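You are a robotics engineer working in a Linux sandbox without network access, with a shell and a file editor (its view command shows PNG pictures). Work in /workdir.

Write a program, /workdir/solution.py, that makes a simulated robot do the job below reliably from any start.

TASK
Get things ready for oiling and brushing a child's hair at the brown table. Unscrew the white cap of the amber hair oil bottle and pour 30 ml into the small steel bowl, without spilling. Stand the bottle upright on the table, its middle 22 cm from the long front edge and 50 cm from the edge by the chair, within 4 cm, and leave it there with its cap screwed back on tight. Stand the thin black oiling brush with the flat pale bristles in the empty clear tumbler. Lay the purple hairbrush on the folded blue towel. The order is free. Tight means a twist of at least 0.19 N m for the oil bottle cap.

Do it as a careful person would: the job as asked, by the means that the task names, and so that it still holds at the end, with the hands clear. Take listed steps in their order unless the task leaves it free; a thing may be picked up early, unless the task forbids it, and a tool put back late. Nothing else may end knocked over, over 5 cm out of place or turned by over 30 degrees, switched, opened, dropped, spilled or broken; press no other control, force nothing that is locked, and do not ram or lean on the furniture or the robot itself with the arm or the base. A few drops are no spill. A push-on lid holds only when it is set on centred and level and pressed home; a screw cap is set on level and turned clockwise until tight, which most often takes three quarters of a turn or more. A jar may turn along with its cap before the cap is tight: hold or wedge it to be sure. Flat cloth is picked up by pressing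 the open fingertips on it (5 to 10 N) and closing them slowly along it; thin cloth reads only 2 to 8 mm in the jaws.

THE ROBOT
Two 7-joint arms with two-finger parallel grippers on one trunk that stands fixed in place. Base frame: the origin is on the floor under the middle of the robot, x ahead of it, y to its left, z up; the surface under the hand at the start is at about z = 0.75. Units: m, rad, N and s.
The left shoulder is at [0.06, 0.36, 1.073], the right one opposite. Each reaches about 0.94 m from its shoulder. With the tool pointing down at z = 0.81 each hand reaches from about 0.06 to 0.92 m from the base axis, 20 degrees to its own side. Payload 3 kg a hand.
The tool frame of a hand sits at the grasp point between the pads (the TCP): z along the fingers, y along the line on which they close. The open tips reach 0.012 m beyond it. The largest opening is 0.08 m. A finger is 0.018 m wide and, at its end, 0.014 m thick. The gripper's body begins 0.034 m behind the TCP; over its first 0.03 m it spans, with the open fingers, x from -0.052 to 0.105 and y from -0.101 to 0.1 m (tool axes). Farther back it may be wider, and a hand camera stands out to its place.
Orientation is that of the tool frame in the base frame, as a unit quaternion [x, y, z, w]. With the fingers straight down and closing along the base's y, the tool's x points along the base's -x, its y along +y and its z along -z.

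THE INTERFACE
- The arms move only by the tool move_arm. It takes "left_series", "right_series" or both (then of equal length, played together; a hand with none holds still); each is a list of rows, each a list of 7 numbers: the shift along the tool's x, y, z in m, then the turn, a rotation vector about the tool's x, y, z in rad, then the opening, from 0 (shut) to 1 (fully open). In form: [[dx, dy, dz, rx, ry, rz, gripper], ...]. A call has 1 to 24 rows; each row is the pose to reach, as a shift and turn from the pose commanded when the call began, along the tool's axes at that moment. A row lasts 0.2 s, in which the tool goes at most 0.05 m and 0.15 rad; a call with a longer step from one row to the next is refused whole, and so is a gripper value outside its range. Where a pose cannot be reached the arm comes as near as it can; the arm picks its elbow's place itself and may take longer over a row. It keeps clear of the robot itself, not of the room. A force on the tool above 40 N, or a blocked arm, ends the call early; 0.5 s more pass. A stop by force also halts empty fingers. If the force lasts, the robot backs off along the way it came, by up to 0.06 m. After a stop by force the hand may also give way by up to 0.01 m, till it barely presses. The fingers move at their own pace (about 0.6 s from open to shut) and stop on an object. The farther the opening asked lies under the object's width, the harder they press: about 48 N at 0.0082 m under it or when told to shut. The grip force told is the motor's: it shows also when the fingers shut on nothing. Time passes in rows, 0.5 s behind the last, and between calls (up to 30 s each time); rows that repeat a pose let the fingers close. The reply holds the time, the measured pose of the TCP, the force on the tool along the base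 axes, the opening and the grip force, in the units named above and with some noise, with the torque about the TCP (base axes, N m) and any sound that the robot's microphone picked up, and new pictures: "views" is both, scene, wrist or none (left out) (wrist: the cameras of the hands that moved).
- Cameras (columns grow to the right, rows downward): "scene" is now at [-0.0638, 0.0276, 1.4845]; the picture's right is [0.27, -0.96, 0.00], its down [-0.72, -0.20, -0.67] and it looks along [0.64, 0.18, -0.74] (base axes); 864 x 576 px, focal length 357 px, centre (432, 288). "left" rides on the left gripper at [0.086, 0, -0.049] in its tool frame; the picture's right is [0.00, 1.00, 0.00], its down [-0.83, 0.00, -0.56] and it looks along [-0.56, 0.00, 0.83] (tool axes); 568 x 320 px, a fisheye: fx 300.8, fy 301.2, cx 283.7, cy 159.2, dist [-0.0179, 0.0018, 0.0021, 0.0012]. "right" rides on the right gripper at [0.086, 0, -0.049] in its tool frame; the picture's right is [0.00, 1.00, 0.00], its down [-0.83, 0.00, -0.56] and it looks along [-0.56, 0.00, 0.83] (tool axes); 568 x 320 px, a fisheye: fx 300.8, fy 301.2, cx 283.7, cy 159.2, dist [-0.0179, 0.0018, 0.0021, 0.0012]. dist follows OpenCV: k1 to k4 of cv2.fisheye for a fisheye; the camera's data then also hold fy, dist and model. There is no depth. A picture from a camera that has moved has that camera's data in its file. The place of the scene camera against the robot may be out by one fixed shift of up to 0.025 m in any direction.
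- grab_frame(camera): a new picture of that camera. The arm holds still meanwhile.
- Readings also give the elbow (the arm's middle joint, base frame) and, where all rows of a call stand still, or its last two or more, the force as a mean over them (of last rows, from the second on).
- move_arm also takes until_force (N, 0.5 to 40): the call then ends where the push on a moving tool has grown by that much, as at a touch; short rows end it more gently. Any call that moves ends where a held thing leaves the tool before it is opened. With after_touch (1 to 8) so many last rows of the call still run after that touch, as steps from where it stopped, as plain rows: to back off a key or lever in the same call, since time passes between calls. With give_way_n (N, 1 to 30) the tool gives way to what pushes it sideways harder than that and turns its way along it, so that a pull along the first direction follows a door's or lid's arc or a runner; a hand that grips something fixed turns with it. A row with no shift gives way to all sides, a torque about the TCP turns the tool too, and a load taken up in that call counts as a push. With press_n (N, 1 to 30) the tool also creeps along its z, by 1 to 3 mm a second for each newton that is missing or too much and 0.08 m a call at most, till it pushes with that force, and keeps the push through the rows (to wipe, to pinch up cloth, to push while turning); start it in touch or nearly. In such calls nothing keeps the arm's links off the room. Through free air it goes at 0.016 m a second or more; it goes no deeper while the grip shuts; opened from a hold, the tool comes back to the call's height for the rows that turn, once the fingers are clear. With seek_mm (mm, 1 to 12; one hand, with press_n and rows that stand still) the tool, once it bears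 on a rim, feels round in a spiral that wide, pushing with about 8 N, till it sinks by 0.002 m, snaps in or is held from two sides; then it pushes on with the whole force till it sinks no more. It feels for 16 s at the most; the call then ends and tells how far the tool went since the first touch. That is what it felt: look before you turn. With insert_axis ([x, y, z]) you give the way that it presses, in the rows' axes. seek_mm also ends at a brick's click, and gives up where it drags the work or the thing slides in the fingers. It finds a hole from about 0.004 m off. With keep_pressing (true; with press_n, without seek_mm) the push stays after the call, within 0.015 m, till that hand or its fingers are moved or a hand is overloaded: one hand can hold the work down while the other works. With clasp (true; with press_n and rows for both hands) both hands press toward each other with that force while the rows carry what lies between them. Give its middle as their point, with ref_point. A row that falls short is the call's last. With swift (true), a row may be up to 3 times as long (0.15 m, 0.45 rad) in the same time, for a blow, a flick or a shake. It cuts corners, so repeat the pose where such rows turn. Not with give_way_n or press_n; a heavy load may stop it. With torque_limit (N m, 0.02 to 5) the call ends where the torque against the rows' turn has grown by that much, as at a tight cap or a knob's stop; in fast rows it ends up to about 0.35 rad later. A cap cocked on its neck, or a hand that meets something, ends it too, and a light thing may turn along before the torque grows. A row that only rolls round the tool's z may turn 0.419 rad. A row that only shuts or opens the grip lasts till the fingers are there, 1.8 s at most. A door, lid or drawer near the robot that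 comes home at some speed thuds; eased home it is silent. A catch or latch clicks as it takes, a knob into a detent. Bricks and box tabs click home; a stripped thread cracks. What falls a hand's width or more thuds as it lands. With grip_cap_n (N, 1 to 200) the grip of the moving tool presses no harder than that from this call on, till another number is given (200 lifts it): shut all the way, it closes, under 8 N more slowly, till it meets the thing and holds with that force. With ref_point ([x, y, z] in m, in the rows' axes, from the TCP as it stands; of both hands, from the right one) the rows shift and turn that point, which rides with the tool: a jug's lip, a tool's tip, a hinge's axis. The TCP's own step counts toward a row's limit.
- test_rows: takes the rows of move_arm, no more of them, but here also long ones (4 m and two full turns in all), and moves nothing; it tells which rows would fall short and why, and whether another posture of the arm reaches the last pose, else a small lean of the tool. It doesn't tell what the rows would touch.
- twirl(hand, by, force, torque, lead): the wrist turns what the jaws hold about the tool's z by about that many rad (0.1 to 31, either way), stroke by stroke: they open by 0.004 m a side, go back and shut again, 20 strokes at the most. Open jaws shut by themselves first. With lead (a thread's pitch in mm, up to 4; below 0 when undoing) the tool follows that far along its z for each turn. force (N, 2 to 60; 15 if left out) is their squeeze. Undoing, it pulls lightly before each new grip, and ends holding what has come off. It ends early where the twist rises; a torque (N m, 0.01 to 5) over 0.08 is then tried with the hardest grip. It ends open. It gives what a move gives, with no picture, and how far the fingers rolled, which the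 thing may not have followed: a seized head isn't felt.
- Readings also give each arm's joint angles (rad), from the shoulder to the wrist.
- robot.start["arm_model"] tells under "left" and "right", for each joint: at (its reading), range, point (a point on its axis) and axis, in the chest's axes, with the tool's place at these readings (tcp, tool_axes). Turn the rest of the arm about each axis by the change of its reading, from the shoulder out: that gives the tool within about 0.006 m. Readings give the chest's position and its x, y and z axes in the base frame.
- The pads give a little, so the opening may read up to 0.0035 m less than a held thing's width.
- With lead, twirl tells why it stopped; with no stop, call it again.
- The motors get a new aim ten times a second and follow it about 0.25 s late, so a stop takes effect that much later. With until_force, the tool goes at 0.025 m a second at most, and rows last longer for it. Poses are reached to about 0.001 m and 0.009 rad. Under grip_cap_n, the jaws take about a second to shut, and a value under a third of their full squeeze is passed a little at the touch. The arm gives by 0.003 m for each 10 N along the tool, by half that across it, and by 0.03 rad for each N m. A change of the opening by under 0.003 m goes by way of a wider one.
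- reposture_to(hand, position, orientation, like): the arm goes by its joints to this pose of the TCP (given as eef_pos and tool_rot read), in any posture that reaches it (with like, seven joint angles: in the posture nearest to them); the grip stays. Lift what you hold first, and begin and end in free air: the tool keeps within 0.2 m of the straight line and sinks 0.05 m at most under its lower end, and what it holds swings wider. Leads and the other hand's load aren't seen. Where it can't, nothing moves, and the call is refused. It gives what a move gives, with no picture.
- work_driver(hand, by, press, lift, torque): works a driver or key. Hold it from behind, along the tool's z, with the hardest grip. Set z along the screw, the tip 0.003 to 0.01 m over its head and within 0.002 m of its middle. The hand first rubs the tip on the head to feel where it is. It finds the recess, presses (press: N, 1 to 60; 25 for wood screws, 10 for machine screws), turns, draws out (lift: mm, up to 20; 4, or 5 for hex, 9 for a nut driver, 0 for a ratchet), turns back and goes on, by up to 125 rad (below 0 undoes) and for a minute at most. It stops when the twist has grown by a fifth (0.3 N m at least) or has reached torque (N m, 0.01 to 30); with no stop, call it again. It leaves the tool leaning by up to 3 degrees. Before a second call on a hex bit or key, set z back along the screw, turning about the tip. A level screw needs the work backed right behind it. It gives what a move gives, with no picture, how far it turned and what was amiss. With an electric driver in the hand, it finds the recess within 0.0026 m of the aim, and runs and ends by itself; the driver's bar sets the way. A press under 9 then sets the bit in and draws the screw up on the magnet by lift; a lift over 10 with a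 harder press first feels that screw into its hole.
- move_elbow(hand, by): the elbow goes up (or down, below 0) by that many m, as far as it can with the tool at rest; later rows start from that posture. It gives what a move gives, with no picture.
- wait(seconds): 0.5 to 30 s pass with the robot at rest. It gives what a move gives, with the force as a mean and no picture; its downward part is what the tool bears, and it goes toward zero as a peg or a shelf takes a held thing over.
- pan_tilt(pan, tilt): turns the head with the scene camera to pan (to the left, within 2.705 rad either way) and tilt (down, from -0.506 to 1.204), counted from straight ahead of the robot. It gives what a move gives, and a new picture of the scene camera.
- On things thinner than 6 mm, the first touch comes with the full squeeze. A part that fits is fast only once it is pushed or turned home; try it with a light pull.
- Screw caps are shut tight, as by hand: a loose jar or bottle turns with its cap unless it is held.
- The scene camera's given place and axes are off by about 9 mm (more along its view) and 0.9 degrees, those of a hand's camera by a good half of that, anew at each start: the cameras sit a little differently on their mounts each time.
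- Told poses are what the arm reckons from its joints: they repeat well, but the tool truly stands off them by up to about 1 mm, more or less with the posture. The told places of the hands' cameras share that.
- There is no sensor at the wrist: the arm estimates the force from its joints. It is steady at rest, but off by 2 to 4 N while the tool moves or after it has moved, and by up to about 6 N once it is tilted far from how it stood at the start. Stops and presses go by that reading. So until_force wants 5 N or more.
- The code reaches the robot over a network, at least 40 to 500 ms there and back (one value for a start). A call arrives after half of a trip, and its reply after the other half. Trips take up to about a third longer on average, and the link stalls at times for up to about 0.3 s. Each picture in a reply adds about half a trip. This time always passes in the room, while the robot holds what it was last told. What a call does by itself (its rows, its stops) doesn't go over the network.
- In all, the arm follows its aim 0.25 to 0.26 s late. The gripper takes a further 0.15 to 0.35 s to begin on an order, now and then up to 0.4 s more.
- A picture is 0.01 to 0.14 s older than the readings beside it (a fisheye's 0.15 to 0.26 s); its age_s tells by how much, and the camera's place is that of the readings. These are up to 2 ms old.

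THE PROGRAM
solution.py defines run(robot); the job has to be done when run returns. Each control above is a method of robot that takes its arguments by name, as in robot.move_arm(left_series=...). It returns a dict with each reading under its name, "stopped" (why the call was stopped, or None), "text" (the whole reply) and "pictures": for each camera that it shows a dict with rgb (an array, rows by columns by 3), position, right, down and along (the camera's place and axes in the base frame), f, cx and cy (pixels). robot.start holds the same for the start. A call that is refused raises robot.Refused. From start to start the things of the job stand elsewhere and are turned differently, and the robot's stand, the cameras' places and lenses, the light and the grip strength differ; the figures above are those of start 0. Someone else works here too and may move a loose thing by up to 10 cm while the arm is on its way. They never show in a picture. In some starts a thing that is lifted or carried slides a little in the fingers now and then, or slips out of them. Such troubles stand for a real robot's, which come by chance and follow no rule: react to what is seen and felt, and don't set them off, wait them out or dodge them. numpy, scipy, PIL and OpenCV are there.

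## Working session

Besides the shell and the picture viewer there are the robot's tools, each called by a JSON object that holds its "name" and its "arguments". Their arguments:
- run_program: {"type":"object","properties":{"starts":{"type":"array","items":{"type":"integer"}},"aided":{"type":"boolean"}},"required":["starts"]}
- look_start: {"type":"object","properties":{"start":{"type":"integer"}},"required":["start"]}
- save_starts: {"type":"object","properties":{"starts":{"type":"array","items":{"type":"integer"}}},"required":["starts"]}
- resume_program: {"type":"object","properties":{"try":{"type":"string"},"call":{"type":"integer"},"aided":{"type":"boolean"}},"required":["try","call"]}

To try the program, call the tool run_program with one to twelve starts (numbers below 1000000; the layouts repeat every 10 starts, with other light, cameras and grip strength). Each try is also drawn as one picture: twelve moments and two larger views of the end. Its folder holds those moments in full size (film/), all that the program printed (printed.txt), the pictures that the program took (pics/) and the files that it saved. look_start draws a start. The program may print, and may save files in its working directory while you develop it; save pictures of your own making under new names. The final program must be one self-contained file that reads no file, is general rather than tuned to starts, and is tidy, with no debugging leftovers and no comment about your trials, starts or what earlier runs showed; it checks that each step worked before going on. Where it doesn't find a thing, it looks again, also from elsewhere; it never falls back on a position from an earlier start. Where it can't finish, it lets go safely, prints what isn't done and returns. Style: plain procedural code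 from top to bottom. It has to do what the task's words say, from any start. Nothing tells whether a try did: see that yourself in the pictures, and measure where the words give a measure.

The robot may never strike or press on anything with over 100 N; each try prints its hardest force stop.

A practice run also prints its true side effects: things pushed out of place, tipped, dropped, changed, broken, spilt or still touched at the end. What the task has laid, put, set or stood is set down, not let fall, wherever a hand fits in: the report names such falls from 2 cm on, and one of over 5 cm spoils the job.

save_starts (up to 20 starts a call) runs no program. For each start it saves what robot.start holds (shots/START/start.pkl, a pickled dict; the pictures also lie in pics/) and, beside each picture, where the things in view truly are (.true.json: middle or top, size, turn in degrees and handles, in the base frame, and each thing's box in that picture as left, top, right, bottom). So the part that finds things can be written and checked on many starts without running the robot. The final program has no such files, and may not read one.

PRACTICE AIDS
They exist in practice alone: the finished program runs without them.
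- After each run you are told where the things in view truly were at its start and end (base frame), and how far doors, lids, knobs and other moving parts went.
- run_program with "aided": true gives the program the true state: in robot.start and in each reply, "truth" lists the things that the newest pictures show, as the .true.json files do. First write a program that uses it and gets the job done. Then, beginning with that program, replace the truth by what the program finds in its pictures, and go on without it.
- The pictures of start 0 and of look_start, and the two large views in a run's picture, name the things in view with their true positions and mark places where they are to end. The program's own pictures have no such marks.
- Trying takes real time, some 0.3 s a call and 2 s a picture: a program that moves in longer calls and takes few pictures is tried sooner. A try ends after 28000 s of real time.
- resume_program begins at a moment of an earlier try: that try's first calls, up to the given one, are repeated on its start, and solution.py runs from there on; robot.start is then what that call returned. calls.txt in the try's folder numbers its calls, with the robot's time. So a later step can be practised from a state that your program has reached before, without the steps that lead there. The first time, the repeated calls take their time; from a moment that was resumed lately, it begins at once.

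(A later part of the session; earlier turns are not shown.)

{"name": "run_program", "arguments": {"starts": [70,71,72,73,74,75,76,77,78,79], "aided": false}}

```text
start 70: the program ran to its end; ended at 571 s after 294 calls; force stops 0; side effects: none; picture: runs/041_start70/film.png
truly, at the start (base frame, m): hair oil bottle middle [0.518, 0.017, 0.811], turned -152.0 degrees; steel oil bowl middle [0.397, -0.187, 0.769], turned -57.0 degrees; table front strip top [0.478, 0.14, 0.75], turned -90.0 degrees; oiling brush middle [0.539, -0.136, 0.754], turned 122.0 degrees; tumbler middle [0.677, 0.048, 0.796], turned -132.0 degrees; hairbrush middle [0.431, 0.0, 0.77], turned -90.0 degrees; folded hand towel middle [0.453, 0.392, 0.777], turned 86.0 degrees; oil bottle cap middle [0.518, 0.017, 0.869], turned -152.0 degrees; charging plug middle [0.674, 0.245, 0.753], turned 141.0 degrees; hair piece middle [0.66, -0.325, 0.753], its own corners [[0.641, -0.185, 0.753], [0.621, -0.425, 0.753], [0.693, -0.465, 0.753], [0.679, -0.185, 0.753]], 100% lying open; hair band middle [0.725, -0.203, 0.752]; phone middle [0.746, 0.352, 0.754], turned 141.0 degrees; folded notice middle [0.674, 0.443, 0.765], its own corners [[0.59, 0.408, 0.75], [0.61, 0.392, 0.807], [0.711, 0.516, 0.807], [0.691, 0.532, 0.75]], 53% lying open; pin box lid middle [0.828, -0.208, 0.774], turned to -0.0 degrees (shut 0.0, open 115.0); dressing comb middle [0.72, -0.078, 0.752], turned -20.0 degrees; talc bottle cap middle [0.972, -0.203, 0.889], turned -36.0 degrees
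truly, at the end (base frame, m): hair oil bottle middle [0.568, 0.012, 0.811], turned -154.0 degrees; steel oil bowl middle [0.397, -0.187, 0.769], turned -57.0 degrees; table front strip top [0.478, 0.14, 0.75], turned -90.0 degrees; oiling brush middle [0.675, 0.071, 0.832], turned -84.0 degrees; tumbler middle [0.677, 0.048, 0.796], turned -132.0 degrees; hairbrush middle [0.454, 0.388, 0.825], turned -95.0 degrees; folded hand towel middle [0.453, 0.392, 0.777], turned 86.0 degrees; folded notice middle [0.674, 0.443, 0.765], its own corners [[0.59, 0.408, 0.75], [0.61, 0.392, 0.807], [0.711, 0.516, 0.807], [0.691, 0.532, 0.75]], 53% lying open; hair piece middle [0.66, -0.325, 0.753], its own corners [[0.641, -0.185, 0.753], [0.621, -0.425, 0.753], [0.693, -0.465, 0.753], [0.679, -0.185, 0.753]], 100% lying open; charging plug middle [0.674, 0.245, 0.753], turned 141.0 degrees
truly, parts that move: pin box lid turns from 0 (shut) to 115 (open) degrees: -0 at the start, -0 to -0 on the way, -0 at the end; section clip jaw turns from 0 (shut) to 26 (open) degrees: -0 at the start, -0 to -0 on the way, -0 at the end; orange hair clip jaw turns from 0 (shut) to 26 (open) degrees: -0 at the start, -0 to -0 on the way, -0 at the end; card wallet flap turns from 0 (shut) to 170 (open) degrees: -0 at the start, -0 to -0 on the way, -0 at the end; radio tuning knob turns from 0 (shut) to 270 (open) degrees: 0 at the start, 0 to 0 on the way, 0 at the end; right arm of the glasses turns from 0 (shut) to 78 (open) degrees: -0 at the start, -0 to -0 on the way, -0 at the end; radio volume knob turns from 0 (shut) to 270 (open) degrees: 0 at the start, 0 to 0 on the way, 0 at the end
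Trouble: there is no clear way to the hairbrush
All done.

start 71: the program ran to its end; ended at 593 s after 368 calls; force stops 0; side effects: none; picture: runs/041_start71/film.png
truly, at the start (base frame, m): hair oil bottle middle [0.511, -0.009, 0.811], turned -91.0 degrees; steel oil bowl middle [0.499, -0.317, 0.769], turned 163.0 degrees; table front strip top [0.428, 0.14, 0.75], turned -90.0 degrees; oiling brush middle [0.377, -0.274, 0.754], turned 94.0 degrees; tumbler middle [0.707, 0.117, 0.799], turned 169.0 degrees; hairbrush middle [0.363, 0.013, 0.77], turned 91.0 degrees; folded hand towel middle [0.402, 0.295, 0.777], turned 103.0 degrees; oil bottle cap middle [0.511, -0.009, 0.869], turned -91.0 degrees; charging plug middle [0.624, 0.245, 0.753], turned 141.0 degrees; hair piece middle [0.61, -0.325, 0.753], its own corners [[0.591, -0.185, 0.753], [0.571, -0.425, 0.753], [0.643, -0.465, 0.753], [0.629, -0.185, 0.753]], 100% lying open; phone middle [0.696, 0.353, 0.754], turned 141.0 degrees; hair band middle [0.675, -0.202, 0.752]; folded notice middle [0.623, 0.444, 0.765], its own corners [[0.54, 0.408, 0.75], [0.56, 0.392, 0.807], [0.661, 0.516, 0.807], [0.641, 0.533, 0.75]], 53% lying open; charging cable middle [0.801, 0.127, 0.762]; dressing comb middle [0.67, -0.078, 0.752], turned -19.0 degrees; pin box lid middle [0.778, -0.207, 0.774], turned to -0.0 degrees (shut 0.0, open 115.0)
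truly, at the end (base frame, m): hair oil bottle middle [0.518, 0.012, 0.811], turned -84.0 degrees; steel oil bowl middle [0.499, -0.317, 0.769], turned 163.0 degrees; table front strip top [0.428, 0.14, 0.75], turned -90.0 degrees; oiling brush middle [0.702, 0.142, 0.833], turned -81.0 degrees; tumbler middle [0.707, 0.116, 0.799], turned 169.0 degrees; hairbrush middle [0.408, 0.282, 0.825], turned 103.0 degrees; folded hand towel middle [0.402, 0.295, 0.777], turned 103.0 degrees; folded notice middle [0.623, 0.444, 0.765], its own corners [[0.54, 0.408, 0.75], [0.56, 0.392, 0.807], [0.661, 0.516, 0.807], [0.641, 0.533, 0.75]], 53% lying open; hair piece middle [0.61, -0.325, 0.753], its own corners [[0.591, -0.185, 0.753], [0.571, -0.425, 0.753], [0.643, -0.465, 0.753], [0.629, -0.185, 0.753]], 100% lying open; charging plug middle [0.624, 0.245, 0.753], turned 141.0 degrees; phone middle [0.696, 0.353, 0.754], turned 141.0 degrees
truly, parts that move: pin box lid turns from 0 (shut) to 115 (open) degrees: -0 at the start, -0 to -0 on the way, -0 at the end; section clip jaw turns from 0 (shut) to 26 (open) degrees: -0 at the start, -0 to -0 on the way, -0 at the end; card wallet flap turns from 0 (shut) to 170 (open) degrees: -0 at the start, -0 to -0 on the way, -0 at the end; orange hair clip jaw turns from 0 (shut) to 26 (open) degrees: -0 at the start, -0 to -0 on the way, -0 at the end; trinket box lid turns from 0 (shut) to 105 (open) degrees: -0 at the start, -0 to -0 on the way, -0 at the end; radio tuning knob turns from 0 (shut) to 270 (open) degrees: 0 at the start, 0 to 0 on the way, 0 at the end; radio volume knob turns from 0 (shut) to 270 (open) degrees: 0 at the start, 0 to 0 on the way, 0 at the end
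Trouble: the oiling brush has slipped out of the right hand
Trouble: the bottle has slipped out of the left hand
All done.

start 72: the program ran to its end; ended at 628 s after 393 calls; force stops 0; side effects: none; picture: runs/041_start72/film.png
truly, at the start (base frame, m): hair oil bottle middle [0.479, 0.001, 0.811], turned 0.0 degrees; steel oil bowl middle [0.371, -0.232, 0.769], turned 168.0 degrees; table front strip top [0.428, 0.09, 0.75], turned -90.0 degrees; oiling brush middle [0.447, -0.378, 0.754], turned 172.0 degrees; tumbler middle [0.753, 0.027, 0.796], turned -13.0 degrees; hairbrush middle [0.381, -0.05, 0.77], turned -90.0 degrees; folded hand towel middle [0.393, 0.339, 0.777], turned 88.0 degrees; oil bottle cap middle [0.479, 0.001, 0.869], turned 0.0 degrees; charging plug middle [0.624, 0.195, 0.753], turned 141.0 degrees; phone middle [0.696, 0.302, 0.754], turned 141.0 degrees; hair piece middle [0.61, -0.375, 0.753], its own corners [[0.591, -0.235, 0.753], [0.571, -0.475, 0.753], [0.643, -0.515, 0.753], [0.629, -0.235, 0.753]], 100% lying open; folded notice middle [0.624, 0.393, 0.765], its own corners [[0.54, 0.358, 0.75], [0.56, 0.342, 0.807], [0.661, 0.466, 0.807], [0.641, 0.482, 0.75]], 53% lying open; hair band middle [0.675, -0.253, 0.752]; card wallet flap middle [0.947, 0.119, 0.869], turned to -0.0 degrees (shut 0.0, open 170.0); charging cable middle [0.801, 0.077, 0.762]; card wallet middle [0.947, 0.12, 0.862], turned -36.0 degrees
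truly, at the end (base frame, m): hair oil bottle middle [0.519, -0.038, 0.811], turned 100.0 degrees; steel oil bowl middle [0.371, -0.232, 0.769], turned 168.0 degrees; table front strip top [0.428, 0.09, 0.75], turned -90.0 degrees; oiling brush middle [0.757, 0.05, 0.832], turned -97.0 degrees; tumbler middle [0.753, 0.027, 0.796], turned -13.0 degrees; hairbrush middle [0.396, 0.34, 0.825], turned -91.0 degrees; folded hand towel middle [0.393, 0.339, 0.777], turned 88.0 degrees; folded notice middle [0.624, 0.393, 0.765], its own corners [[0.54, 0.358, 0.75], [0.56, 0.342, 0.807], [0.661, 0.466, 0.807], [0.641, 0.482, 0.75]], 53% lying open; hair piece middle [0.61, -0.375, 0.753], its own corners [[0.591, -0.235, 0.753], [0.571, -0.475, 0.753], [0.643, -0.515, 0.753], [0.629, -0.235, 0.753]], 100% lying open; phone middle [0.696, 0.302, 0.754], turned 141.0 degrees; hair band middle [0.675, -0.253, 0.752]; charging plug middle [0.624, 0.195, 0.753], turned 141.0 degrees
truly, parts that move: card wallet flap turns from 0 (shut) to 170 (open) degrees: -0 at the start, -0 to -0 on the way, -0 at the end; pin box lid turns from 0 (shut) to 115 (open) degrees: -0 at the start, -0 to -0 on the way, -0 at the end; orange hair clip jaw turns from 0 (shut) to 26 (open) degrees: -0 at the start, -0 to -0 on the way, -0 at the end; section clip jaw turns from 0 (shut) to 26 (open) degrees: -0 at the start, -0 to -0 on the way, -0 at the end; trinket box lid turns from 0 (shut) to 105 (open) degrees: -0 at the start, -0 to -0 on the way, -0 at the end; radio tuning knob turns from 0 (shut) to 270 (open) degrees: 0 at the start, 0 to 0 on the way, 0 at the end; sticker booklet cover turns from 0 (shut) to 180 (open) degrees: -0 at the start, -0 to -0 on the way, -0 at the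 end; radio volume knob turns from 0 (shut) to 270 (open) degrees: 0 at the start, 0 to 0 on the way, 0 at the end
Trouble: there is no clear way to the hairbrush
Trouble: the bottle has slipped out of the left hand
All done.

start 73: the program ran to its end; ended at 971 s after 449 calls; force stops 0; side effects: none; picture: runs/041_start73/film.png
truly, at the start (base frame, m): hair oil bottle middle [0.576, 0.044, 0.811], turned 103.0 degrees; steel oil bowl middle [0.549, -0.13, 0.769], turned 165.0 degrees; table front strip top [0.478, 0.09, 0.75], turned -90.0 degrees; oiling brush middle [0.409, -0.309, 0.754], turned 35.0 degrees; tumbler middle [0.78, 0.08, 0.798], turned -133.0 degrees; hairbrush middle [0.431, -0.05, 0.77], turned -90.0 degrees; folded hand towel middle [0.476, 0.184, 0.777], turned -2.0 degrees; oil bottle cap middle [0.576, 0.044, 0.869], turned 103.0 degrees; charging plug middle [0.674, 0.195, 0.753], turned 141.0 degrees; folded notice middle [0.674, 0.393, 0.765], its own corners [[0.59, 0.358, 0.75], [0.61, 0.342, 0.807], [0.711, 0.466, 0.807], [0.691, 0.482, 0.75]], 53% lying open; phone middle [0.746, 0.302, 0.754], turned 141.0 degrees; charging cable middle [0.852, 0.076, 0.762]; hair piece middle [0.66, -0.375, 0.753], its own corners [[0.641, -0.235, 0.753], [0.621, -0.475, 0.753], [0.693, -0.515, 0.753], [0.679, -0.235, 0.753]], 100% lying open; radio tuning knob middle [0.931, 0.144, 0.777], turned to 0.0 degrees (shut 0.0, open 270.0); hair band middle [0.725, -0.253, 0.752]
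truly, at the end (base frame, m): hair oil bottle middle [0.568, -0.035, 0.811], turned -156.0 degrees; steel oil bowl middle [0.549, -0.13, 0.769], turned 165.0 degrees; table front strip top [0.478, 0.09, 0.75], turned -90.0 degrees; oiling brush middle [0.779, 0.105, 0.833], turned -88.0 degrees; tumbler middle [0.78, 0.08, 0.798], turned -133.0 degrees; hairbrush middle [0.476, 0.19, 0.825], turned 4.0 degrees; folded hand towel middle [0.476, 0.184, 0.777], turned -2.0 degrees; folded notice middle [0.674, 0.393, 0.765], its own corners [[0.59, 0.358, 0.75], [0.61, 0.342, 0.807], [0.711, 0.466, 0.807], [0.691, 0.482, 0.75]], 53% lying open; hair piece middle [0.66, -0.375, 0.753], its own corners [[0.641, -0.235, 0.753], [0.621, -0.475, 0.753], [0.693, -0.515, 0.753], [0.679, -0.235, 0.753]], 100% lying open
truly, parts that move: radio tuning knob turns from 0 (shut) to 270 (open) degrees: 0 at the start, 0 to 0 on the way, 0 at the end; pin box lid turns from 0 (shut) to 115 (open) degrees: -0 at the start, -0 to -0 on the way, -0 at the end; orange hair clip jaw turns from 0 (shut) to 26 (open) degrees: -0 at the start, -0 to -0 on the way, -0 at the end; section clip jaw turns from 0 (shut) to 26 (open) degrees: -0 at the start, -0 to -0 on the way, -0 at the end; card wallet flap turns from 0 (shut) to 170 (open) degrees: -0 at the start, -0 to -0 on the way, -0 at the end; trinket box lid turns from 0 (shut) to 105 (open) degrees: -0 at the start, -0 to -0 on the way, -0 at the end; sticker booklet cover turns from 0 (shut) to 180 (open) degrees: -0 at the start, -0 to -0 on the way, -0 at the end; radio volume knob turns from 0 (shut) to 270 (open) degrees: 0 at the start, 0 to 0 on the way, 0 at the end
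Trouble: there is no clear way to the cap
Trouble: there is no clear way to the cap
Trouble: there is no clear way to the cap
Trouble: there is no clear way to the cap
Trouble: there is no clear way to the cap
Trouble: there is no clear way to the cap
Trouble: there is no clear way to the cap
Trouble: there is no clear way to the cap
Trouble while letting go: the bottle is still open
Trouble while letting go: there is no clear way to the cap
Trouble while letting go: the bottle has slipped out of the left hand
Trouble: the top of the bottle is not to be made out
Trouble: the top of the bottle is not to be made out
Trouble: the top of the bottle is not to be made out
Trouble: the cap is not to be made out
Trouble: the cap is not to be seen
Trouble: the cap is not to be seen
Trouble: the cap is not to be seen
Trouble: the cap is not to be seen
Trouble while letting go: the bottle is still open
Trouble while letting go: the bottle is no longer to be seen
Trouble: the bottle is not to be seen
Trouble: the bottle is not to be seen
Trouble: the bottle is not to be seen
Trouble: the bottle is not to be seen
Trouble: the bottle is not to be seen
Not done: the oil is not poured; the cap is not screwed on; the bottle is not on its place

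start 74: the program ran to its end; ended at 529 s after 312 calls; force stops 0; side effects: none; picture: runs/041_start74/film.png
truly, at the start (base frame, m): hair oil bottle middle [0.507, 0.04, 0.811], turned 70.0 degrees; steel oil bowl middle [0.506, -0.086, 0.769], turned -77.0 degrees; table front strip top [0.428, 0.19, 0.75], turned -90.0 degrees; oiling brush middle [0.407, -0.222, 0.754], turned 80.0 degrees; tumbler middle [0.803, 0.098, 0.796], turned -66.0 degrees; hairbrush middle [0.39, 0.043, 0.77], turned 92.0 degrees; folded hand towel middle [0.44, 0.33, 0.777], turned -90.0 degrees; hair band middle [0.675, -0.153, 0.752]; talc bottle cap middle [0.922, -0.153, 0.889], turned -36.0 degrees; pin box lid middle [0.778, -0.158, 0.774], turned to -0.0 degrees (shut 0.0, open 115.0); hair piece middle [0.61, -0.275, 0.753], its own corners [[0.591, -0.135, 0.753], [0.571, -0.375, 0.753], [0.643, -0.415, 0.753], [0.629, -0.135, 0.753]], 100% lying open; oil bottle cap middle [0.507, 0.04, 0.869], turned 70.0 degrees; pin box middle [0.778, -0.157, 0.76], turned -34.0 degrees; section clip jaw middle [0.77, -0.29, 0.758], turned to -0.0 degrees (shut 0.0, open 26.0); section clip middle [0.77, -0.285, 0.751], turned -86.0 degrees; dressing comb middle [0.67, -0.028, 0.752], turned -20.0 degrees
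truly, at the end (base frame, m): hair oil bottle middle [0.521, 0.064, 0.811], turned 72.0 degrees; steel oil bowl middle [0.506, -0.086, 0.769], turned -77.0 degrees; table front strip top [0.428, 0.19, 0.75], turned -90.0 degrees; oiling brush middle [0.806, 0.075, 0.832], turned 97.0 degrees; tumbler middle [0.803, 0.098, 0.796], turned -66.0 degrees; hairbrush middle [0.443, 0.318, 0.825], turned 91.0 degrees; folded hand towel middle [0.44, 0.33, 0.777], turned -90.0 degrees; folded notice middle [0.624, 0.493, 0.765], its own corners [[0.54, 0.458, 0.75], [0.56, 0.442, 0.807], [0.661, 0.566, 0.807], [0.641, 0.582, 0.75]], 53% lying open; hair piece middle [0.61, -0.275, 0.753], its own corners [[0.591, -0.135, 0.753], [0.571, -0.375, 0.753], [0.643, -0.415, 0.753], [0.629, -0.135, 0.753]], 100% lying open; charging plug middle [0.624, 0.295, 0.753], turned 141.0 degrees; phone middle [0.696, 0.402, 0.754], turned 141.0 degrees; oil bottle cap middle [0.521, 0.064, 0.869], turned -18.0 degrees
truly, parts that move: pin box lid turns from 0 (shut) to 115 (open) degrees: -0 at the start, -0 to -0 on the way, -0 at the end; section clip jaw turns from 0 (shut) to 26 (open) degrees: -0 at the start, -0 to -0 on the way, -0 at the end; card wallet flap turns from 0 (shut) to 170 (open) degrees: -0 at the start, -0 to -0 on the way, -0 at the end; orange hair clip jaw turns from 0 (shut) to 26 (open) degrees: -0 at the start, -0 to -0 on the way, -0 at the end; right arm of the glasses turns from 0 (shut) to 78 (open) degrees: -0 at the start, -0 to -0 on the way, -0 at the end; left arm of the glasses turns from 0 (shut) to 78 (open) degrees: -0 at the start, -0 to -0 on the way, -0 at the end; trinket box lid turns from 0 (shut) to 105 (open) degrees: -0 at the start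, -0 to -0 on the way, -0 at the end
All done.

start 75: the program ran to its end; ended at 517 s after 316 calls; force stops 0; side effects: none; picture: runs/041_start75/film.png
truly, at the start (base frame, m): hair oil bottle middle [0.481, -0.009, 0.811], turned 81.0 degrees; steel oil bowl middle [0.486, -0.139, 0.769], turned -21.0 degrees; table front strip top [0.428, 0.09, 0.75], turned -90.0 degrees; oiling brush middle [0.416, -0.433, 0.754], turned -105.0 degrees; tumbler middle [0.727, 0.072, 0.798], turned -62.0 degrees; hairbrush middle [0.381, -0.05, 0.77], turned -90.0 degrees; folded hand towel middle [0.406, 0.226, 0.777], turned 92.0 degrees; hair piece middle [0.61, -0.375, 0.753], its own corners [[0.591, -0.235, 0.753], [0.571, -0.475, 0.753], [0.643, -0.515, 0.753], [0.629, -0.235, 0.753]], 100% lying open; hair band middle [0.675, -0.253, 0.752]; oil bottle cap middle [0.481, -0.009, 0.869], turned 81.0 degrees; charging plug middle [0.624, 0.195, 0.753], turned 141.0 degrees; pin box lid middle [0.778, -0.258, 0.774], turned to -0.0 degrees (shut 0.0, open 115.0); dressing comb middle [0.67, -0.128, 0.752], turned -20.0 degrees; section clip jaw middle [0.77, -0.39, 0.758], turned to -0.0 degrees (shut 0.0, open 26.0); section clip middle [0.77, -0.385, 0.751], turned -86.0 degrees; pin box middle [0.778, -0.257, 0.76], turned -34.0 degrees
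truly, at the end (base frame, m): hair oil bottle middle [0.521, -0.035, 0.811], turned 78.0 degrees; steel oil bowl middle [0.486, -0.139, 0.769], turned -21.0 degrees; table front strip top [0.428, 0.09, 0.75], turned -90.0 degrees; oiling brush middle [0.721, 0.097, 0.833], turned -78.0 degrees; tumbler middle [0.727, 0.072, 0.799], turned -62.0 degrees; hairbrush middle [0.411, 0.227, 0.825], turned -89.0 degrees; folded hand towel middle [0.406, 0.226, 0.777], turned 92.0 degrees; folded notice middle [0.624, 0.393, 0.765], its own corners [[0.54, 0.358, 0.75], [0.56, 0.342, 0.807], [0.661, 0.466, 0.807], [0.641, 0.482, 0.75]], 53% lying open; hair piece middle [0.61, -0.375, 0.753], its own corners [[0.591, -0.235, 0.753], [0.571, -0.475, 0.753], [0.643, -0.515, 0.753], [0.629, -0.235, 0.753]], 100% lying open; phone middle [0.696, 0.302, 0.754], turned 141.0 degrees; hair band middle [0.675, -0.253, 0.752]; charging plug middle [0.624, 0.195, 0.753], turned 141.0 degrees
truly, parts that move: pin box lid turns from 0 (shut) to 115 (open) degrees: -0 at the start, -0 to -0 on the way, -0 at the end; section clip jaw turns from 0 (shut) to 26 (open) degrees: -0 at the start, -0 to -0 on the way, -0 at the end; orange hair clip jaw turns from 0 (shut) to 26 (open) degrees: -0 at the start, -0 to -0 on the way, -0 at the end; card wallet flap turns from 0 (shut) to 170 (open) degrees: -0 at the start, -0 to -0 on the way, -0 at the end; trinket box lid turns from 0 (shut) to 105 (open) degrees: -0 at the start, -0 to -0 on the way, -0 at the end; radio tuning knob turns from 0 (shut) to 270 (open) degrees: 0 at the start, 0 to 0 on the way, 0 at the end; sticker booklet cover turns from 0 (shut) to 180 (open) degrees: -0 at the start, -0 to -0 on the way, -0 at the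 end; radio volume knob turns from 0 (shut) to 270 (open) degrees: 0 at the start, 0 to 0 on the way, 0 at the end
Trouble: there is no clear way to the hairbrush
All done.

start 76: the program ran to its end; ended at 590 s after 373 calls; force stops 0; side effects: none; picture: runs/041_start76/film.png
truly, at the start (base frame, m): hair oil bottle middle [0.492, 0.088, 0.811], turned 151.0 degrees; steel oil bowl middle [0.507, -0.214, 0.769], turned -78.0 degrees; table front strip top [0.478, 0.14, 0.75], turned -90.0 degrees; oiling brush middle [0.512, -0.378, 0.754], turned -9.0 degrees; tumbler middle [0.808, 0.182, 0.796], turned -58.0 degrees; hairbrush middle [0.385, -0.143, 0.77], turned -86.0 degrees; folded hand towel middle [0.458, 0.314, 0.777], turned -108.0 degrees; oil bottle cap middle [0.492, 0.088, 0.869], turned 151.0 degrees; hair band middle [0.725, -0.202, 0.752]; hair piece middle [0.66, -0.325, 0.753], its own corners [[0.641, -0.185, 0.753], [0.621, -0.425, 0.753], [0.693, -0.465, 0.753], [0.679, -0.185, 0.753]], 100% lying open; dressing comb middle [0.72, -0.078, 0.752], turned -19.0 degrees; pin box lid middle [0.828, -0.207, 0.774], turned to -0.0 degrees (shut 0.0, open 115.0); pin box middle [0.828, -0.207, 0.76], turned -33.0 degrees; talc bottle cap middle [0.972, -0.203, 0.889], turned -35.0 degrees; orange hair clip jaw middle [0.789, -0.037, 0.758], turned to -0.0 degrees (shut 0.0, open 26.0); hair band middle [0.845, -0.139, 0.752]
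truly, at the end (base frame, m): hair oil bottle middle [0.566, 0.01, 0.811], turned 150.0 degrees; steel oil bowl middle [0.507, -0.214, 0.769], turned -78.0 degrees; table front strip top [0.478, 0.14, 0.75], turned -90.0 degrees; oiling brush middle [0.814, 0.16, 0.832], turned 103.0 degrees; tumbler middle [0.808, 0.182, 0.796], turned -57.0 degrees; hairbrush middle [0.459, 0.321, 0.825], turned -107.0 degrees; folded hand towel middle [0.458, 0.314, 0.777], turned -108.0 degrees; folded notice middle [0.673, 0.444, 0.765], its own corners [[0.59, 0.408, 0.75], [0.61, 0.392, 0.807], [0.711, 0.516, 0.807], [0.691, 0.533, 0.75]], 53% lying open; hair piece middle [0.66, -0.325, 0.753], its own corners [[0.641, -0.185, 0.753], [0.621, -0.425, 0.753], [0.693, -0.465, 0.753], [0.679, -0.185, 0.753]], 100% lying open; charging plug middle [0.674, 0.245, 0.753], turned 141.0 degrees
truly, parts that move: pin box lid turns from 0 (shut) to 115 (open) degrees: -0 at the start, -0 to -0 on the way, -0 at the end; orange hair clip jaw turns from 0 (shut) to 26 (open) degrees: -0 at the start, -0 to -0 on the way, -0 at the end; section clip jaw turns from 0 (shut) to 26 (open) degrees: -0 at the start, -0 to -0 on the way, -0 at the end; card wallet flap turns from 0 (shut) to 170 (open) degrees: -0 at the start, -0 to -0 on the way, -0 at the end; right arm of the glasses turns from 0 (shut) to 78 (open) degrees: -0 at the start, -0 to -0 on the way, -0 at the end; trinket box lid turns from 0 (shut) to 105 (open) degrees: -0 at the start, -0 to -0 on the way, -0 at the end; sticker booklet cover turns from 0 (shut) to 180 (open) degrees: -0 at the start, -0 to -0 on the way, -0 at the end; radio tuning knob turns from 0 (shut) to 270 (open) degrees: 0 at the start, 0 to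 0 on the way, 0 at the end
Trouble: the cap has slipped out of the left hand
All done.

start 77: the program ran to its end; ended at 461 s after 293 calls; force stops 0; side effects: none; picture: runs/041_start77/film.png
truly, at the start (base frame, m): hair oil bottle middle [0.511, -0.007, 0.811], turned -112.0 degrees; steel oil bowl middle [0.36, -0.246, 0.769], turned -2.0 degrees; table front strip top [0.428, 0.09, 0.75], turned -90.0 degrees; oiling brush middle [0.45, -0.352, 0.754], turned 90.0 degrees; tumbler middle [0.67, 0.103, 0.796], turned -100.0 degrees; hairbrush middle [0.381, -0.05, 0.77], turned -90.0 degrees; folded hand towel middle [0.391, 0.3, 0.777], turned 3.0 degrees; oil bottle cap middle [0.511, -0.007, 0.869], turned -112.0 degrees; charging plug middle [0.624, 0.195, 0.753], turned 141.0 degrees; phone middle [0.696, 0.302, 0.754], turned 141.0 degrees; hair piece middle [0.61, -0.375, 0.753], its own corners [[0.591, -0.235, 0.753], [0.571, -0.475, 0.753], [0.643, -0.515, 0.753], [0.629, -0.235, 0.753]], 100% lying open; hair band middle [0.675, -0.253, 0.752]; folded notice middle [0.624, 0.393, 0.765], its own corners [[0.54, 0.358, 0.75], [0.56, 0.342, 0.807], [0.661, 0.466, 0.807], [0.641, 0.482, 0.75]], 53% lying open; dressing comb middle [0.67, -0.128, 0.752], turned -20.0 degrees; card wallet flap middle [0.947, 0.119, 0.869], turned to -0.0 degrees (shut 0.0, open 170.0); trinket box lid middle [0.993, 0.164, 0.904], turned to -0.0 degrees (shut 0.0, open 105.0)
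truly, at the end (base frame, m): hair oil bottle middle [0.519, -0.042, 0.811], turned -110.0 degrees; steel oil bowl middle [0.36, -0.246, 0.769], turned -2.0 degrees; table front strip top [0.428, 0.09, 0.75], turned -90.0 degrees; oiling brush middle [0.667, 0.126, 0.832], turned -81.0 degrees; tumbler middle [0.67, 0.103, 0.796], turned -100.0 degrees; hairbrush middle [0.398, 0.312, 0.825], turned 1.0 degrees; folded hand towel middle [0.391, 0.3, 0.777], turned 3.0 degrees; folded notice middle [0.624, 0.393, 0.765], its own corners [[0.54, 0.358, 0.75], [0.56, 0.342, 0.807], [0.661, 0.466, 0.807], [0.641, 0.482, 0.75]], 53% lying open; hair piece middle [0.61, -0.375, 0.753], its own corners [[0.591, -0.235, 0.753], [0.571, -0.475, 0.753], [0.643, -0.515, 0.753], [0.629, -0.235, 0.753]], 100% lying open; phone middle [0.696, 0.302, 0.754], turned 141.0 degrees; hair band middle [0.675, -0.253, 0.752]; oil bottle cap middle [0.519, -0.042, 0.869], turned 159.0 degrees; charging plug middle [0.624, 0.195, 0.753], turned 141.0 degrees
truly, parts that move: card wallet flap turns from 0 (shut) to 170 (open) degrees: -0 at the start, -0 to -0 on the way, -0 at the end; trinket box lid turns from 0 (shut) to 105 (open) degrees: -0 at the start, -0 to -0 on the way, -0 at the end; pin box lid turns from 0 (shut) to 115 (open) degrees: -0 at the start, -0 to -0 on the way, -0 at the end; orange hair clip jaw turns from 0 (shut) to 26 (open) degrees: -0 at the start, -0 to -0 on the way, -0 at the end; section clip jaw turns from 0 (shut) to 26 (open) degrees: -0 at the start, -0 to -0 on the way, -0 at the end; radio tuning knob turns from 0 (shut) to 270 (open) degrees: 0 at the start, 0 to 0 on the way, 0 at the end; radio volume knob turns from 0 (shut) to 270 (open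) degrees: 0 at the start, 0 to 0 on the way, 0 at the end
All done.

start 78: the program ran to its end; ended at 559 s after 284 calls; force stops 0; side effects: none; picture: runs/041_start78/film.png
truly, at the start (base frame, m): hair oil bottle middle [0.537, -0.007, 0.811], turned -4.0 degrees; steel oil bowl middle [0.331, -0.27, 0.769], turned 73.0 degrees; table front strip top [0.428, 0.14, 0.75], turned -90.0 degrees; oiling brush middle [0.498, -0.327, 0.754], turned 67.0 degrees; tumbler middle [0.716, 0.161, 0.796], turned 5.0 degrees; hairbrush middle [0.384, -0.011, 0.77], turned -77.0 degrees; folded hand towel middle [0.402, 0.279, 0.777], turned 66.0 degrees; oil bottle cap middle [0.537, -0.007, 0.869], turned -4.0 degrees; charging plug middle [0.624, 0.245, 0.753], turned 141.0 degrees; card wallet flap middle [0.947, 0.17, 0.869], turned to -0.0 degrees (shut 0.0, open 170.0); phone middle [0.696, 0.353, 0.754], turned 141.0 degrees; card wallet middle [0.947, 0.17, 0.862], turned -36.0 degrees; trinket box lid middle [0.993, 0.214, 0.904], turned to -0.0 degrees (shut 0.0, open 105.0); charging cable middle [0.801, 0.127, 0.762]; radio tuning knob middle [0.881, 0.195, 0.777], turned to 0.0 degrees (shut 0.0, open 270.0); trinket box middle [0.993, 0.214, 0.877], turned -36.0 degrees
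truly, at the end (base frame, m): hair oil bottle middle [0.519, 0.011, 0.811], turned -4.0 degrees; steel oil bowl middle [0.331, -0.27, 0.769], turned 73.0 degrees; table front strip top [0.428, 0.14, 0.75], turned -90.0 degrees; oiling brush middle [0.713, 0.184, 0.832], turned -80.0 degrees; tumbler middle [0.716, 0.161, 0.796], turned 5.0 degrees; hairbrush middle [0.41, 0.286, 0.825], turned -112.0 degrees; folded hand towel middle [0.402, 0.279, 0.777], turned 66.0 degrees; folded notice middle [0.623, 0.444, 0.765], its own corners [[0.54, 0.408, 0.75], [0.56, 0.392, 0.807], [0.661, 0.516, 0.807], [0.641, 0.533, 0.75]], 53% lying open; hair piece middle [0.61, -0.325, 0.753], its own corners [[0.591, -0.185, 0.753], [0.571, -0.425, 0.753], [0.643, -0.465, 0.753], [0.629, -0.185, 0.753]], 100% lying open; charging plug middle [0.624, 0.245, 0.753], turned 141.0 degrees; phone middle [0.696, 0.353, 0.754], turned 141.0 degrees
truly, parts that move: card wallet flap turns from 0 (shut) to 170 (open) degrees: -0 at the start, -0 to -0 on the way, -0 at the end; trinket box lid turns from 0 (shut) to 105 (open) degrees: -0 at the start, -0 to -0 on the way, -0 at the end; radio tuning knob turns from 0 (shut) to 270 (open) degrees: 0 at the start, 0 to 0 on the way, 0 at the end; pin box lid turns from 0 (shut) to 115 (open) degrees: -0 at the start, -0 to -0 on the way, -0 at the end; section clip jaw turns from 0 (shut) to 26 (open) degrees: -0 at the start, -0 to -0 on the way, -0 at the end; orange hair clip jaw turns from 0 (shut) to 26 (open) degrees: -0 at the start, -0 to -0 on the way, -0 at the end; radio volume knob turns from 0 (shut) to 270 (open) degrees: 0 at the start, 0 to 0 on the way, 0 at the end; sticker booklet cover turns from 0 (shut) to 180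 (open) degrees: -0 at the start, -0 to -0 on the way, -0 at the end
Trouble: stopped in row 1 (left hand): the arm was blocked (arm near the other arm); the commanded pose is now the measured one
All done.

start 79: the program ran to its end; ended at 520 s after 272 calls; force stops 0; side effects: none; picture: runs/041_start79/film.png
truly, at the start (base frame, m): hair oil bottle middle [0.581, 0.13, 0.811], turned -36.0 degrees; steel oil bowl middle [0.53, -0.07, 0.769], turned -90.0 degrees; table front strip top [0.478, 0.19, 0.75], turned -90.0 degrees; oiling brush middle [0.41, -0.18, 0.754], turned -177.0 degrees; tumbler middle [0.699, 0.231, 0.796], turned 17.0 degrees; hairbrush middle [0.392, 0.032, 0.77], turned 81.0 degrees; folded hand towel middle [0.49, 0.33, 0.777], turned -90.0 degrees; oil bottle cap middle [0.581, 0.13, 0.869], turned -36.0 degrees; charging plug middle [0.674, 0.295, 0.753], turned 141.0 degrees; folded notice middle [0.673, 0.494, 0.765], its own corners [[0.59, 0.458, 0.75], [0.61, 0.442, 0.807], [0.711, 0.566, 0.807], [0.691, 0.583, 0.75]], 53% lying open; phone middle [0.746, 0.403, 0.754], turned 141.0 degrees; hair piece middle [0.66, -0.275, 0.753], its own corners [[0.641, -0.135, 0.753], [0.621, -0.375, 0.753], [0.693, -0.415, 0.753], [0.679, -0.135, 0.753]], 100% lying open; hair band middle [0.725, -0.152, 0.752]; dressing comb middle [0.72, -0.028, 0.752], turned -19.0 degrees; pin box lid middle [0.828, -0.157, 0.774], turned to -0.0 degrees (shut 0.0, open 115.0); charging cable middle [0.851, 0.177, 0.762]
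truly, at the end (base frame, m): hair oil bottle middle [0.568, 0.06, 0.811], turned -33.0 degrees; steel oil bowl middle [0.53, -0.07, 0.769], turned -90.0 degrees; table front strip top [0.478, 0.19, 0.75], turned -90.0 degrees; oiling brush middle [0.705, 0.209, 0.832], turned 102.0 degrees; tumbler middle [0.699, 0.231, 0.796], turned 17.0 degrees; hairbrush middle [0.488, 0.319, 0.825], turned 91.0 degrees; folded hand towel middle [0.49, 0.33, 0.777], turned -90.0 degrees; folded notice middle [0.673, 0.494, 0.765], its own corners [[0.59, 0.458, 0.75], [0.61, 0.442, 0.807], [0.711, 0.566, 0.807], [0.691, 0.583, 0.75]], 53% lying open; hair piece middle [0.66, -0.275, 0.753], its own corners [[0.641, -0.135, 0.753], [0.621, -0.375, 0.753], [0.693, -0.415, 0.753], [0.679, -0.135, 0.753]], 100% lying open; charging plug middle [0.674, 0.295, 0.753], turned 141.0 degrees; oil bottle cap middle [0.568, 0.06, 0.869], turned -122.0 degrees
truly, parts that move: pin box lid turns from 0 (shut) to 115 (open) degrees: -0 at the start, -0 to -0 on the way, -0 at the end; section clip jaw turns from 0 (shut) to 26 (open) degrees: -0 at the start, -0 to -0 on the way, -0 at the end; orange hair clip jaw turns from 0 (shut) to 26 (open) degrees: -0 at the start, -0 to -0 on the way, -0 at the end; card wallet flap turns from 0 (shut) to 170 (open) degrees: -0 at the start, -0 to -0 on the way, -0 at the end; radio tuning knob turns from 0 (shut) to 270 (open) degrees: 0 at the start, 0 to 0 on the way, 0 at the end; radio volume knob turns from 0 (shut) to 270 (open) degrees: 0 at the start, 0 to 0 on the way, 0 at the end; right arm of the glasses turns from 0 (shut) to 78 (open) degrees: -0 at the start, -0 to -0 on the way, -0 at the end
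All done.
```

View /workdir/runs/041_start73/film.png

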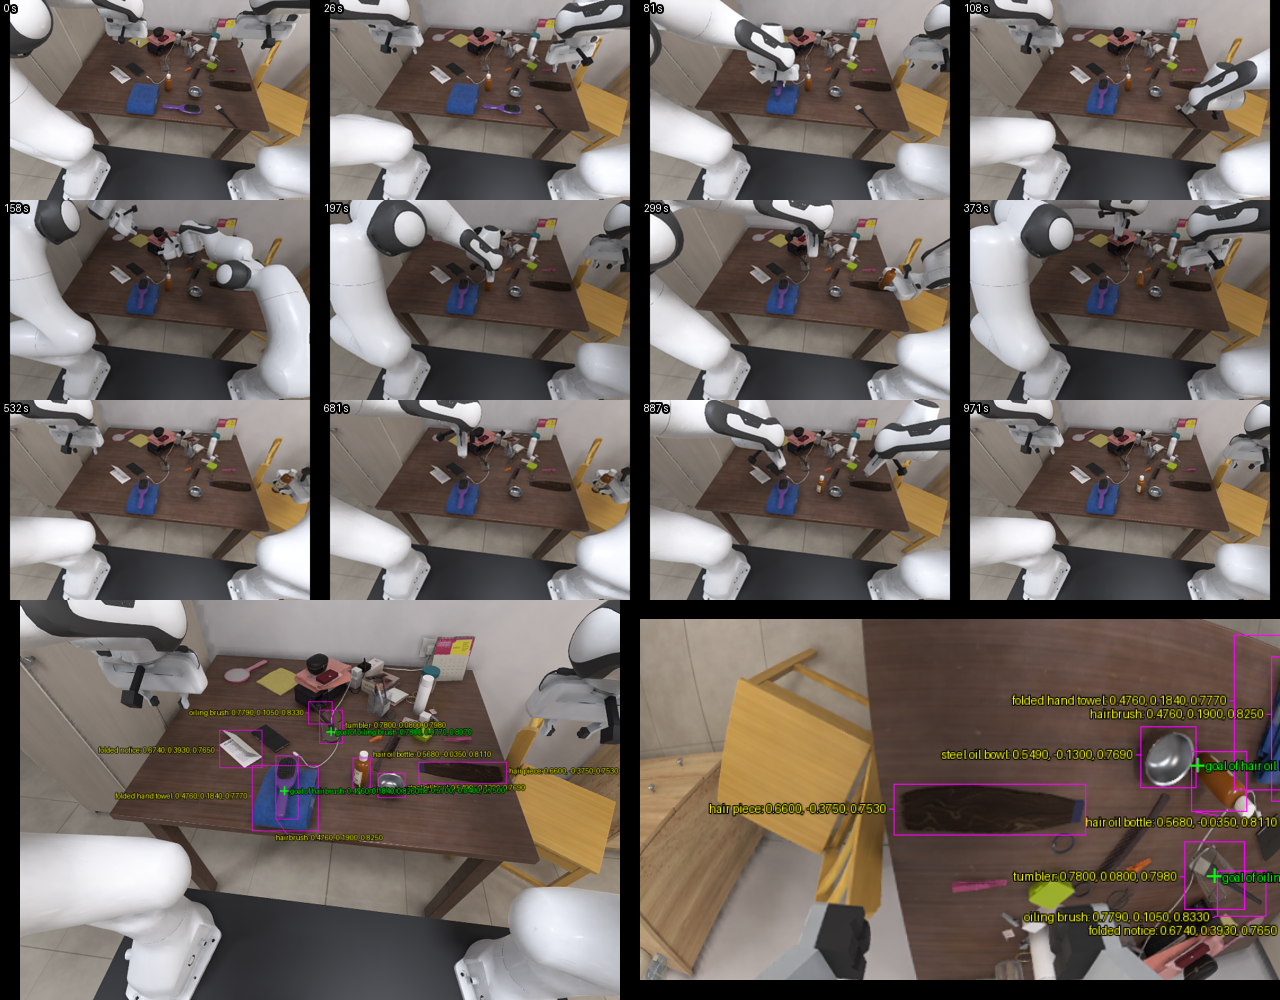

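```bash
cd /workdir && ls src && ls runs/041_start73 runs/041_start73/pics | head -150 && grep -n "clear way" -n solution.py && grep -n "^def " solution.py
```

```text
a_head.py
b_cam.py
c_find.py
d_fit.py
e_move.py
f_look.py
g_brush.py
h_oil.py
i_run.py
runs/041_start73:
calls.txt
film
film.png
pics
printed.txt
solution.py

runs/041_start73/pics:
000_left.json
000_left.png
000_right.json
000_right.png
000_scene.json
000_scene.png
002_left.json
002_left.png
002_right.json
002_right.png
005_left.json
005_left.png
005_right.json
005_right.png
007_left.json
007_left.png
007_right.json
007_right.png
010_left.json
010_left.png
010_right.json
010_right.png
013_left.json
013_left.png
013_right.json
013_right.png
027_left.json
027_left.png
029_left.json
029_left.png
043_left.json
043_left.png
050_left.json
050_left.png
052_left.json
052_left.png
060_right.json
060_right.png
063_right.json
063_right.png
079_left.json
079_left.png
084_left.json
084_left.png
087_left.json
087_left.png
101_left.json
101_left.png
108_left.json
108_left.png
110_left.json
110_left.png
113_left.json
113_left.png
115_left.json
115_left.png
134_left.json
134_left.png
136_left.json
136_left.png
149_left.json
149_left.png
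153_left.json
153_left.png
155_left.json
155_left.png
157_left.json
157_left.png
159_left.json
159_left.png
161_left.json
161_left.png
163_left.json
163_left.png
166_left.json
166_left.png
168_left.json
168_left.png
174_left.json
174_left.png
177_left.json
177_left.png
203_left.json
203_left.png
203_right.json
203_right.png
205_left.json
205_left.png
205_right.json
205_right.png
207_left.json
207_left.png
207_right.json
207_right.png
209_left.json
209_left.png
209_right.json
209_right.png
212_left.json
212_left.png
212_right.json
212_right.png
225_right.json
225_right.png
227_right.json
227_right.png
246_left.json
246_left.png
248_left.json
248_left.png
250_left.json
250_left.png
252_left.json
252_left.png
254_left.json
254_left.png
256_left.json
256_left.png
264_left.json
264_left.png
271_left.json
271_left.png
274_left.json
274_left.png
276_left.json
276_left.png
278_left.json
278_left.png
280_left.json
280_left.png
289_left.json
289_left.png
291_left.json
291_left.png
293_left.json
293_left.png
295_left.json
295_left.png
297_left.json
297_left.png
305_left.json
35:    """No hand has a clear way to a place."""
852:    raise NoWay('there is no clear way to ' + what)
40:def ramp(values, none, full):
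44:def softened(errors):
49:def above_surroundings(values, spread):
55:def make_view(hand, picture, readings):
80:def hide_hairbrush(view):
88:def camera_pose(view, mount=None):
95:def lens_factor(view, angle):
100:def project(view, points, mount=None):
110:def mark(view, kind, point):
115:def sample(image, pixels):
123:def in_picture(view, pixels):
127:def finger_corners(view):
133:def in_sight(view, pixels):
141:def grid(centre, half, cell):
148:def lifted(xy, z):
153:def plan_view(view, kind, cells, z):
163:def peak_offset(three):
168:def best_match(image, patch):
185:def see_finger_corners(views):
200:def match_views(views, reach):
228:def calibrate(views):
263:def sides(xs, half_widths, inset=0.0, count=12):
270:def box(x0, x1, half_width, count=8):
275:def ring(radius, count=32):
280:def corner(inset):
327:def looks(name):
331:def turned(points, heading):
337:def toward(heading, distance=1.0):
341:def wrapped(angle):
345:def fused(views, kind, cells, z):
353:def best_place(views, layers, centre, half, headings, cell, stride):
373:def match_look(views, name, centre, half, lift):
382:def match_rim(views, centre, half, height, radius, shade):
403:def match(views, name, centre=(0.58, 0.0), half=(0.4, 0.72), lift=0.0):
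414:def find(views, name):
425:def over_towel(points, margin=0.0):
430:def towel_misfit(view):
439:def lift_of(name, along=0.0):
452:def darkened(before, after):
468:def outline(profile, eye):
493:def find_edges(view, kind, points, ways, reach):
515:def fit_round(views, parts, base, axes, freedom, reaches=(0.006, 0.003, 0.0015, 0.001)):
551:def arc(view, centre, middle, half):
557:def fit_bowl(view, centre):
569:def oil_in_bowl(view, centre):
581:def cap_edges(view, centre, axes):
592:def fit_loose_cap(views, near):
614:def is_upturned(views, centre):
623:def cap_candidates(views):
657:def note(reply):
662:def pose(hand):
666:def holding(hand):
672:def check_hands():
681:def tool(heading, pitch=90.0, bank=0.0):
686:def from_shoulder(hand, place):
690:def bearing(hand, place):
695:def wrist_middle(hand, place, pitch):
700:def angles(hand, place, axes):
707:def wrist_strain(hand, place, axes):
713:def path(hand, start, goal, speed):
723:def rows_to(hand, poses):
729:def in_reach(robot, hand, *goals):
740:def move(robot, goals, speed=1.0, touch=None):
763:def go(robot, hand, place, axes=None, speed=1.0, touch=None):
767:def rise(robot, hand, height, speed=1.0):
772:def travel(robot, hand, place, axes, height=CRUISE, speed=1.0):
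780:def lower(robot, hand, place, axes, highest):
791:def set_grip(robot, hand, opening, force=200):
798:def take(robot, hand, name, widths, forces=(200,)):
809:def release(robot, hand, opening):
815:def park(robot, hand):
828:def solid_points(skip):
837:def clearance(place, axes, opening, skip=None):
846:def choose(robot, options, what):
865:def look(robot, *hands):
871:def look_around(robot, hands, attempt):
889:def survey(robot, attempt):
901:def bare_spot(views, near, reach, length=0.0):
911:def need(*names):
917:def look_again(robot, hand, name):
938:def grasp_pose(name, along, turn, height):
945:def look_poses(name, along, turn, height):
951:def choose_grasp(robot, name, grasps, height, opening):
975:def pick_up(robot, name, grasps, height, opening, widths, forces):
1001:def on_towel(along, turn, height):
1007:def hairbrush_is_laid():
1012:def carry_hairbrush(robot):
1036:def lay_hairbrush(robot):
1045:def watch_tumbler(robot, hand):
1056:def in_tumbler(tip, heading, height):
1062:def pick_oiling_brush(robot, hands):
1068:def shift_oiling_brush(robot):
1081:def carry_oiling_brush(robot):
1121:def stand_oiling_brush(robot):
1149:def left_aside(robot, speed=1.0):
1158:def close_views(robot, base, heading):
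1170:def fit_bottle(robot, base, heading, freedom, slides):
1181:def fit_held_bottle(robot):
1187:def grip_top(robot, base, axis, name):
1196:def top_grasp(name, spot, heading, pitch):
1204:def way_to(robot, name, spot, ways=((90, HEADINGS),)):
1220:def come_over_bottle(robot):
1234:def pick_bottle(robot):
1244:def pass_bottle(robot):
1260:def pick_fallen_bottle(robot):
1270:def leave_bottle(robot):
1279:def unscrew_cap(robot, base, axis):
1293:def hold_bottle_aside(robot, y):
1300:def cap_spot(robot):
1311:def set_cap_down(robot, spot, heading, pitch, height):
1319:def put_cap_down(robot):
1326:def come_over_cap(robot, toppling=()):
1340:def locate_cap(views):
1349:def move_cap(robot, toppling=()):
1371:def inspect_cap(robot):
1383:def seek_cap(robot, attempt):
1397:def fetch_cap(robot, attempt):
1419:def pouring_pose(lip, heading, tilt):
1426:def set_up_pouring(robot, lip, distance):
1458:def read_oil(robot):
1465:def pour_bout(robot, lip, heading, tilt, settled):
1484:def pour_until_enough(robot, lip, heading):
1499:def pour_oil(robot, lip, attempt):
1509:def right_bottle(robot):
1519:def bring_bottle_back(robot):
1527:def cap_slide(robot):
1538:def screw_cap_on(robot):
1565:def take_bottle_back(robot):
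1576:def bottle_spot(robot, near):
1590:def stand_bottle(robot, near):
1604:def stand_bottle_aside(robot):
1608:def open_and_pour(robot, attempt):
1622:def close_bottle(robot):
1638:def serve_oil(robot):
1666:def put_back(robot, hand):
1674:def let_go(robot):
1695:def withdraw(robot, hand):
1700:def run(robot):
```

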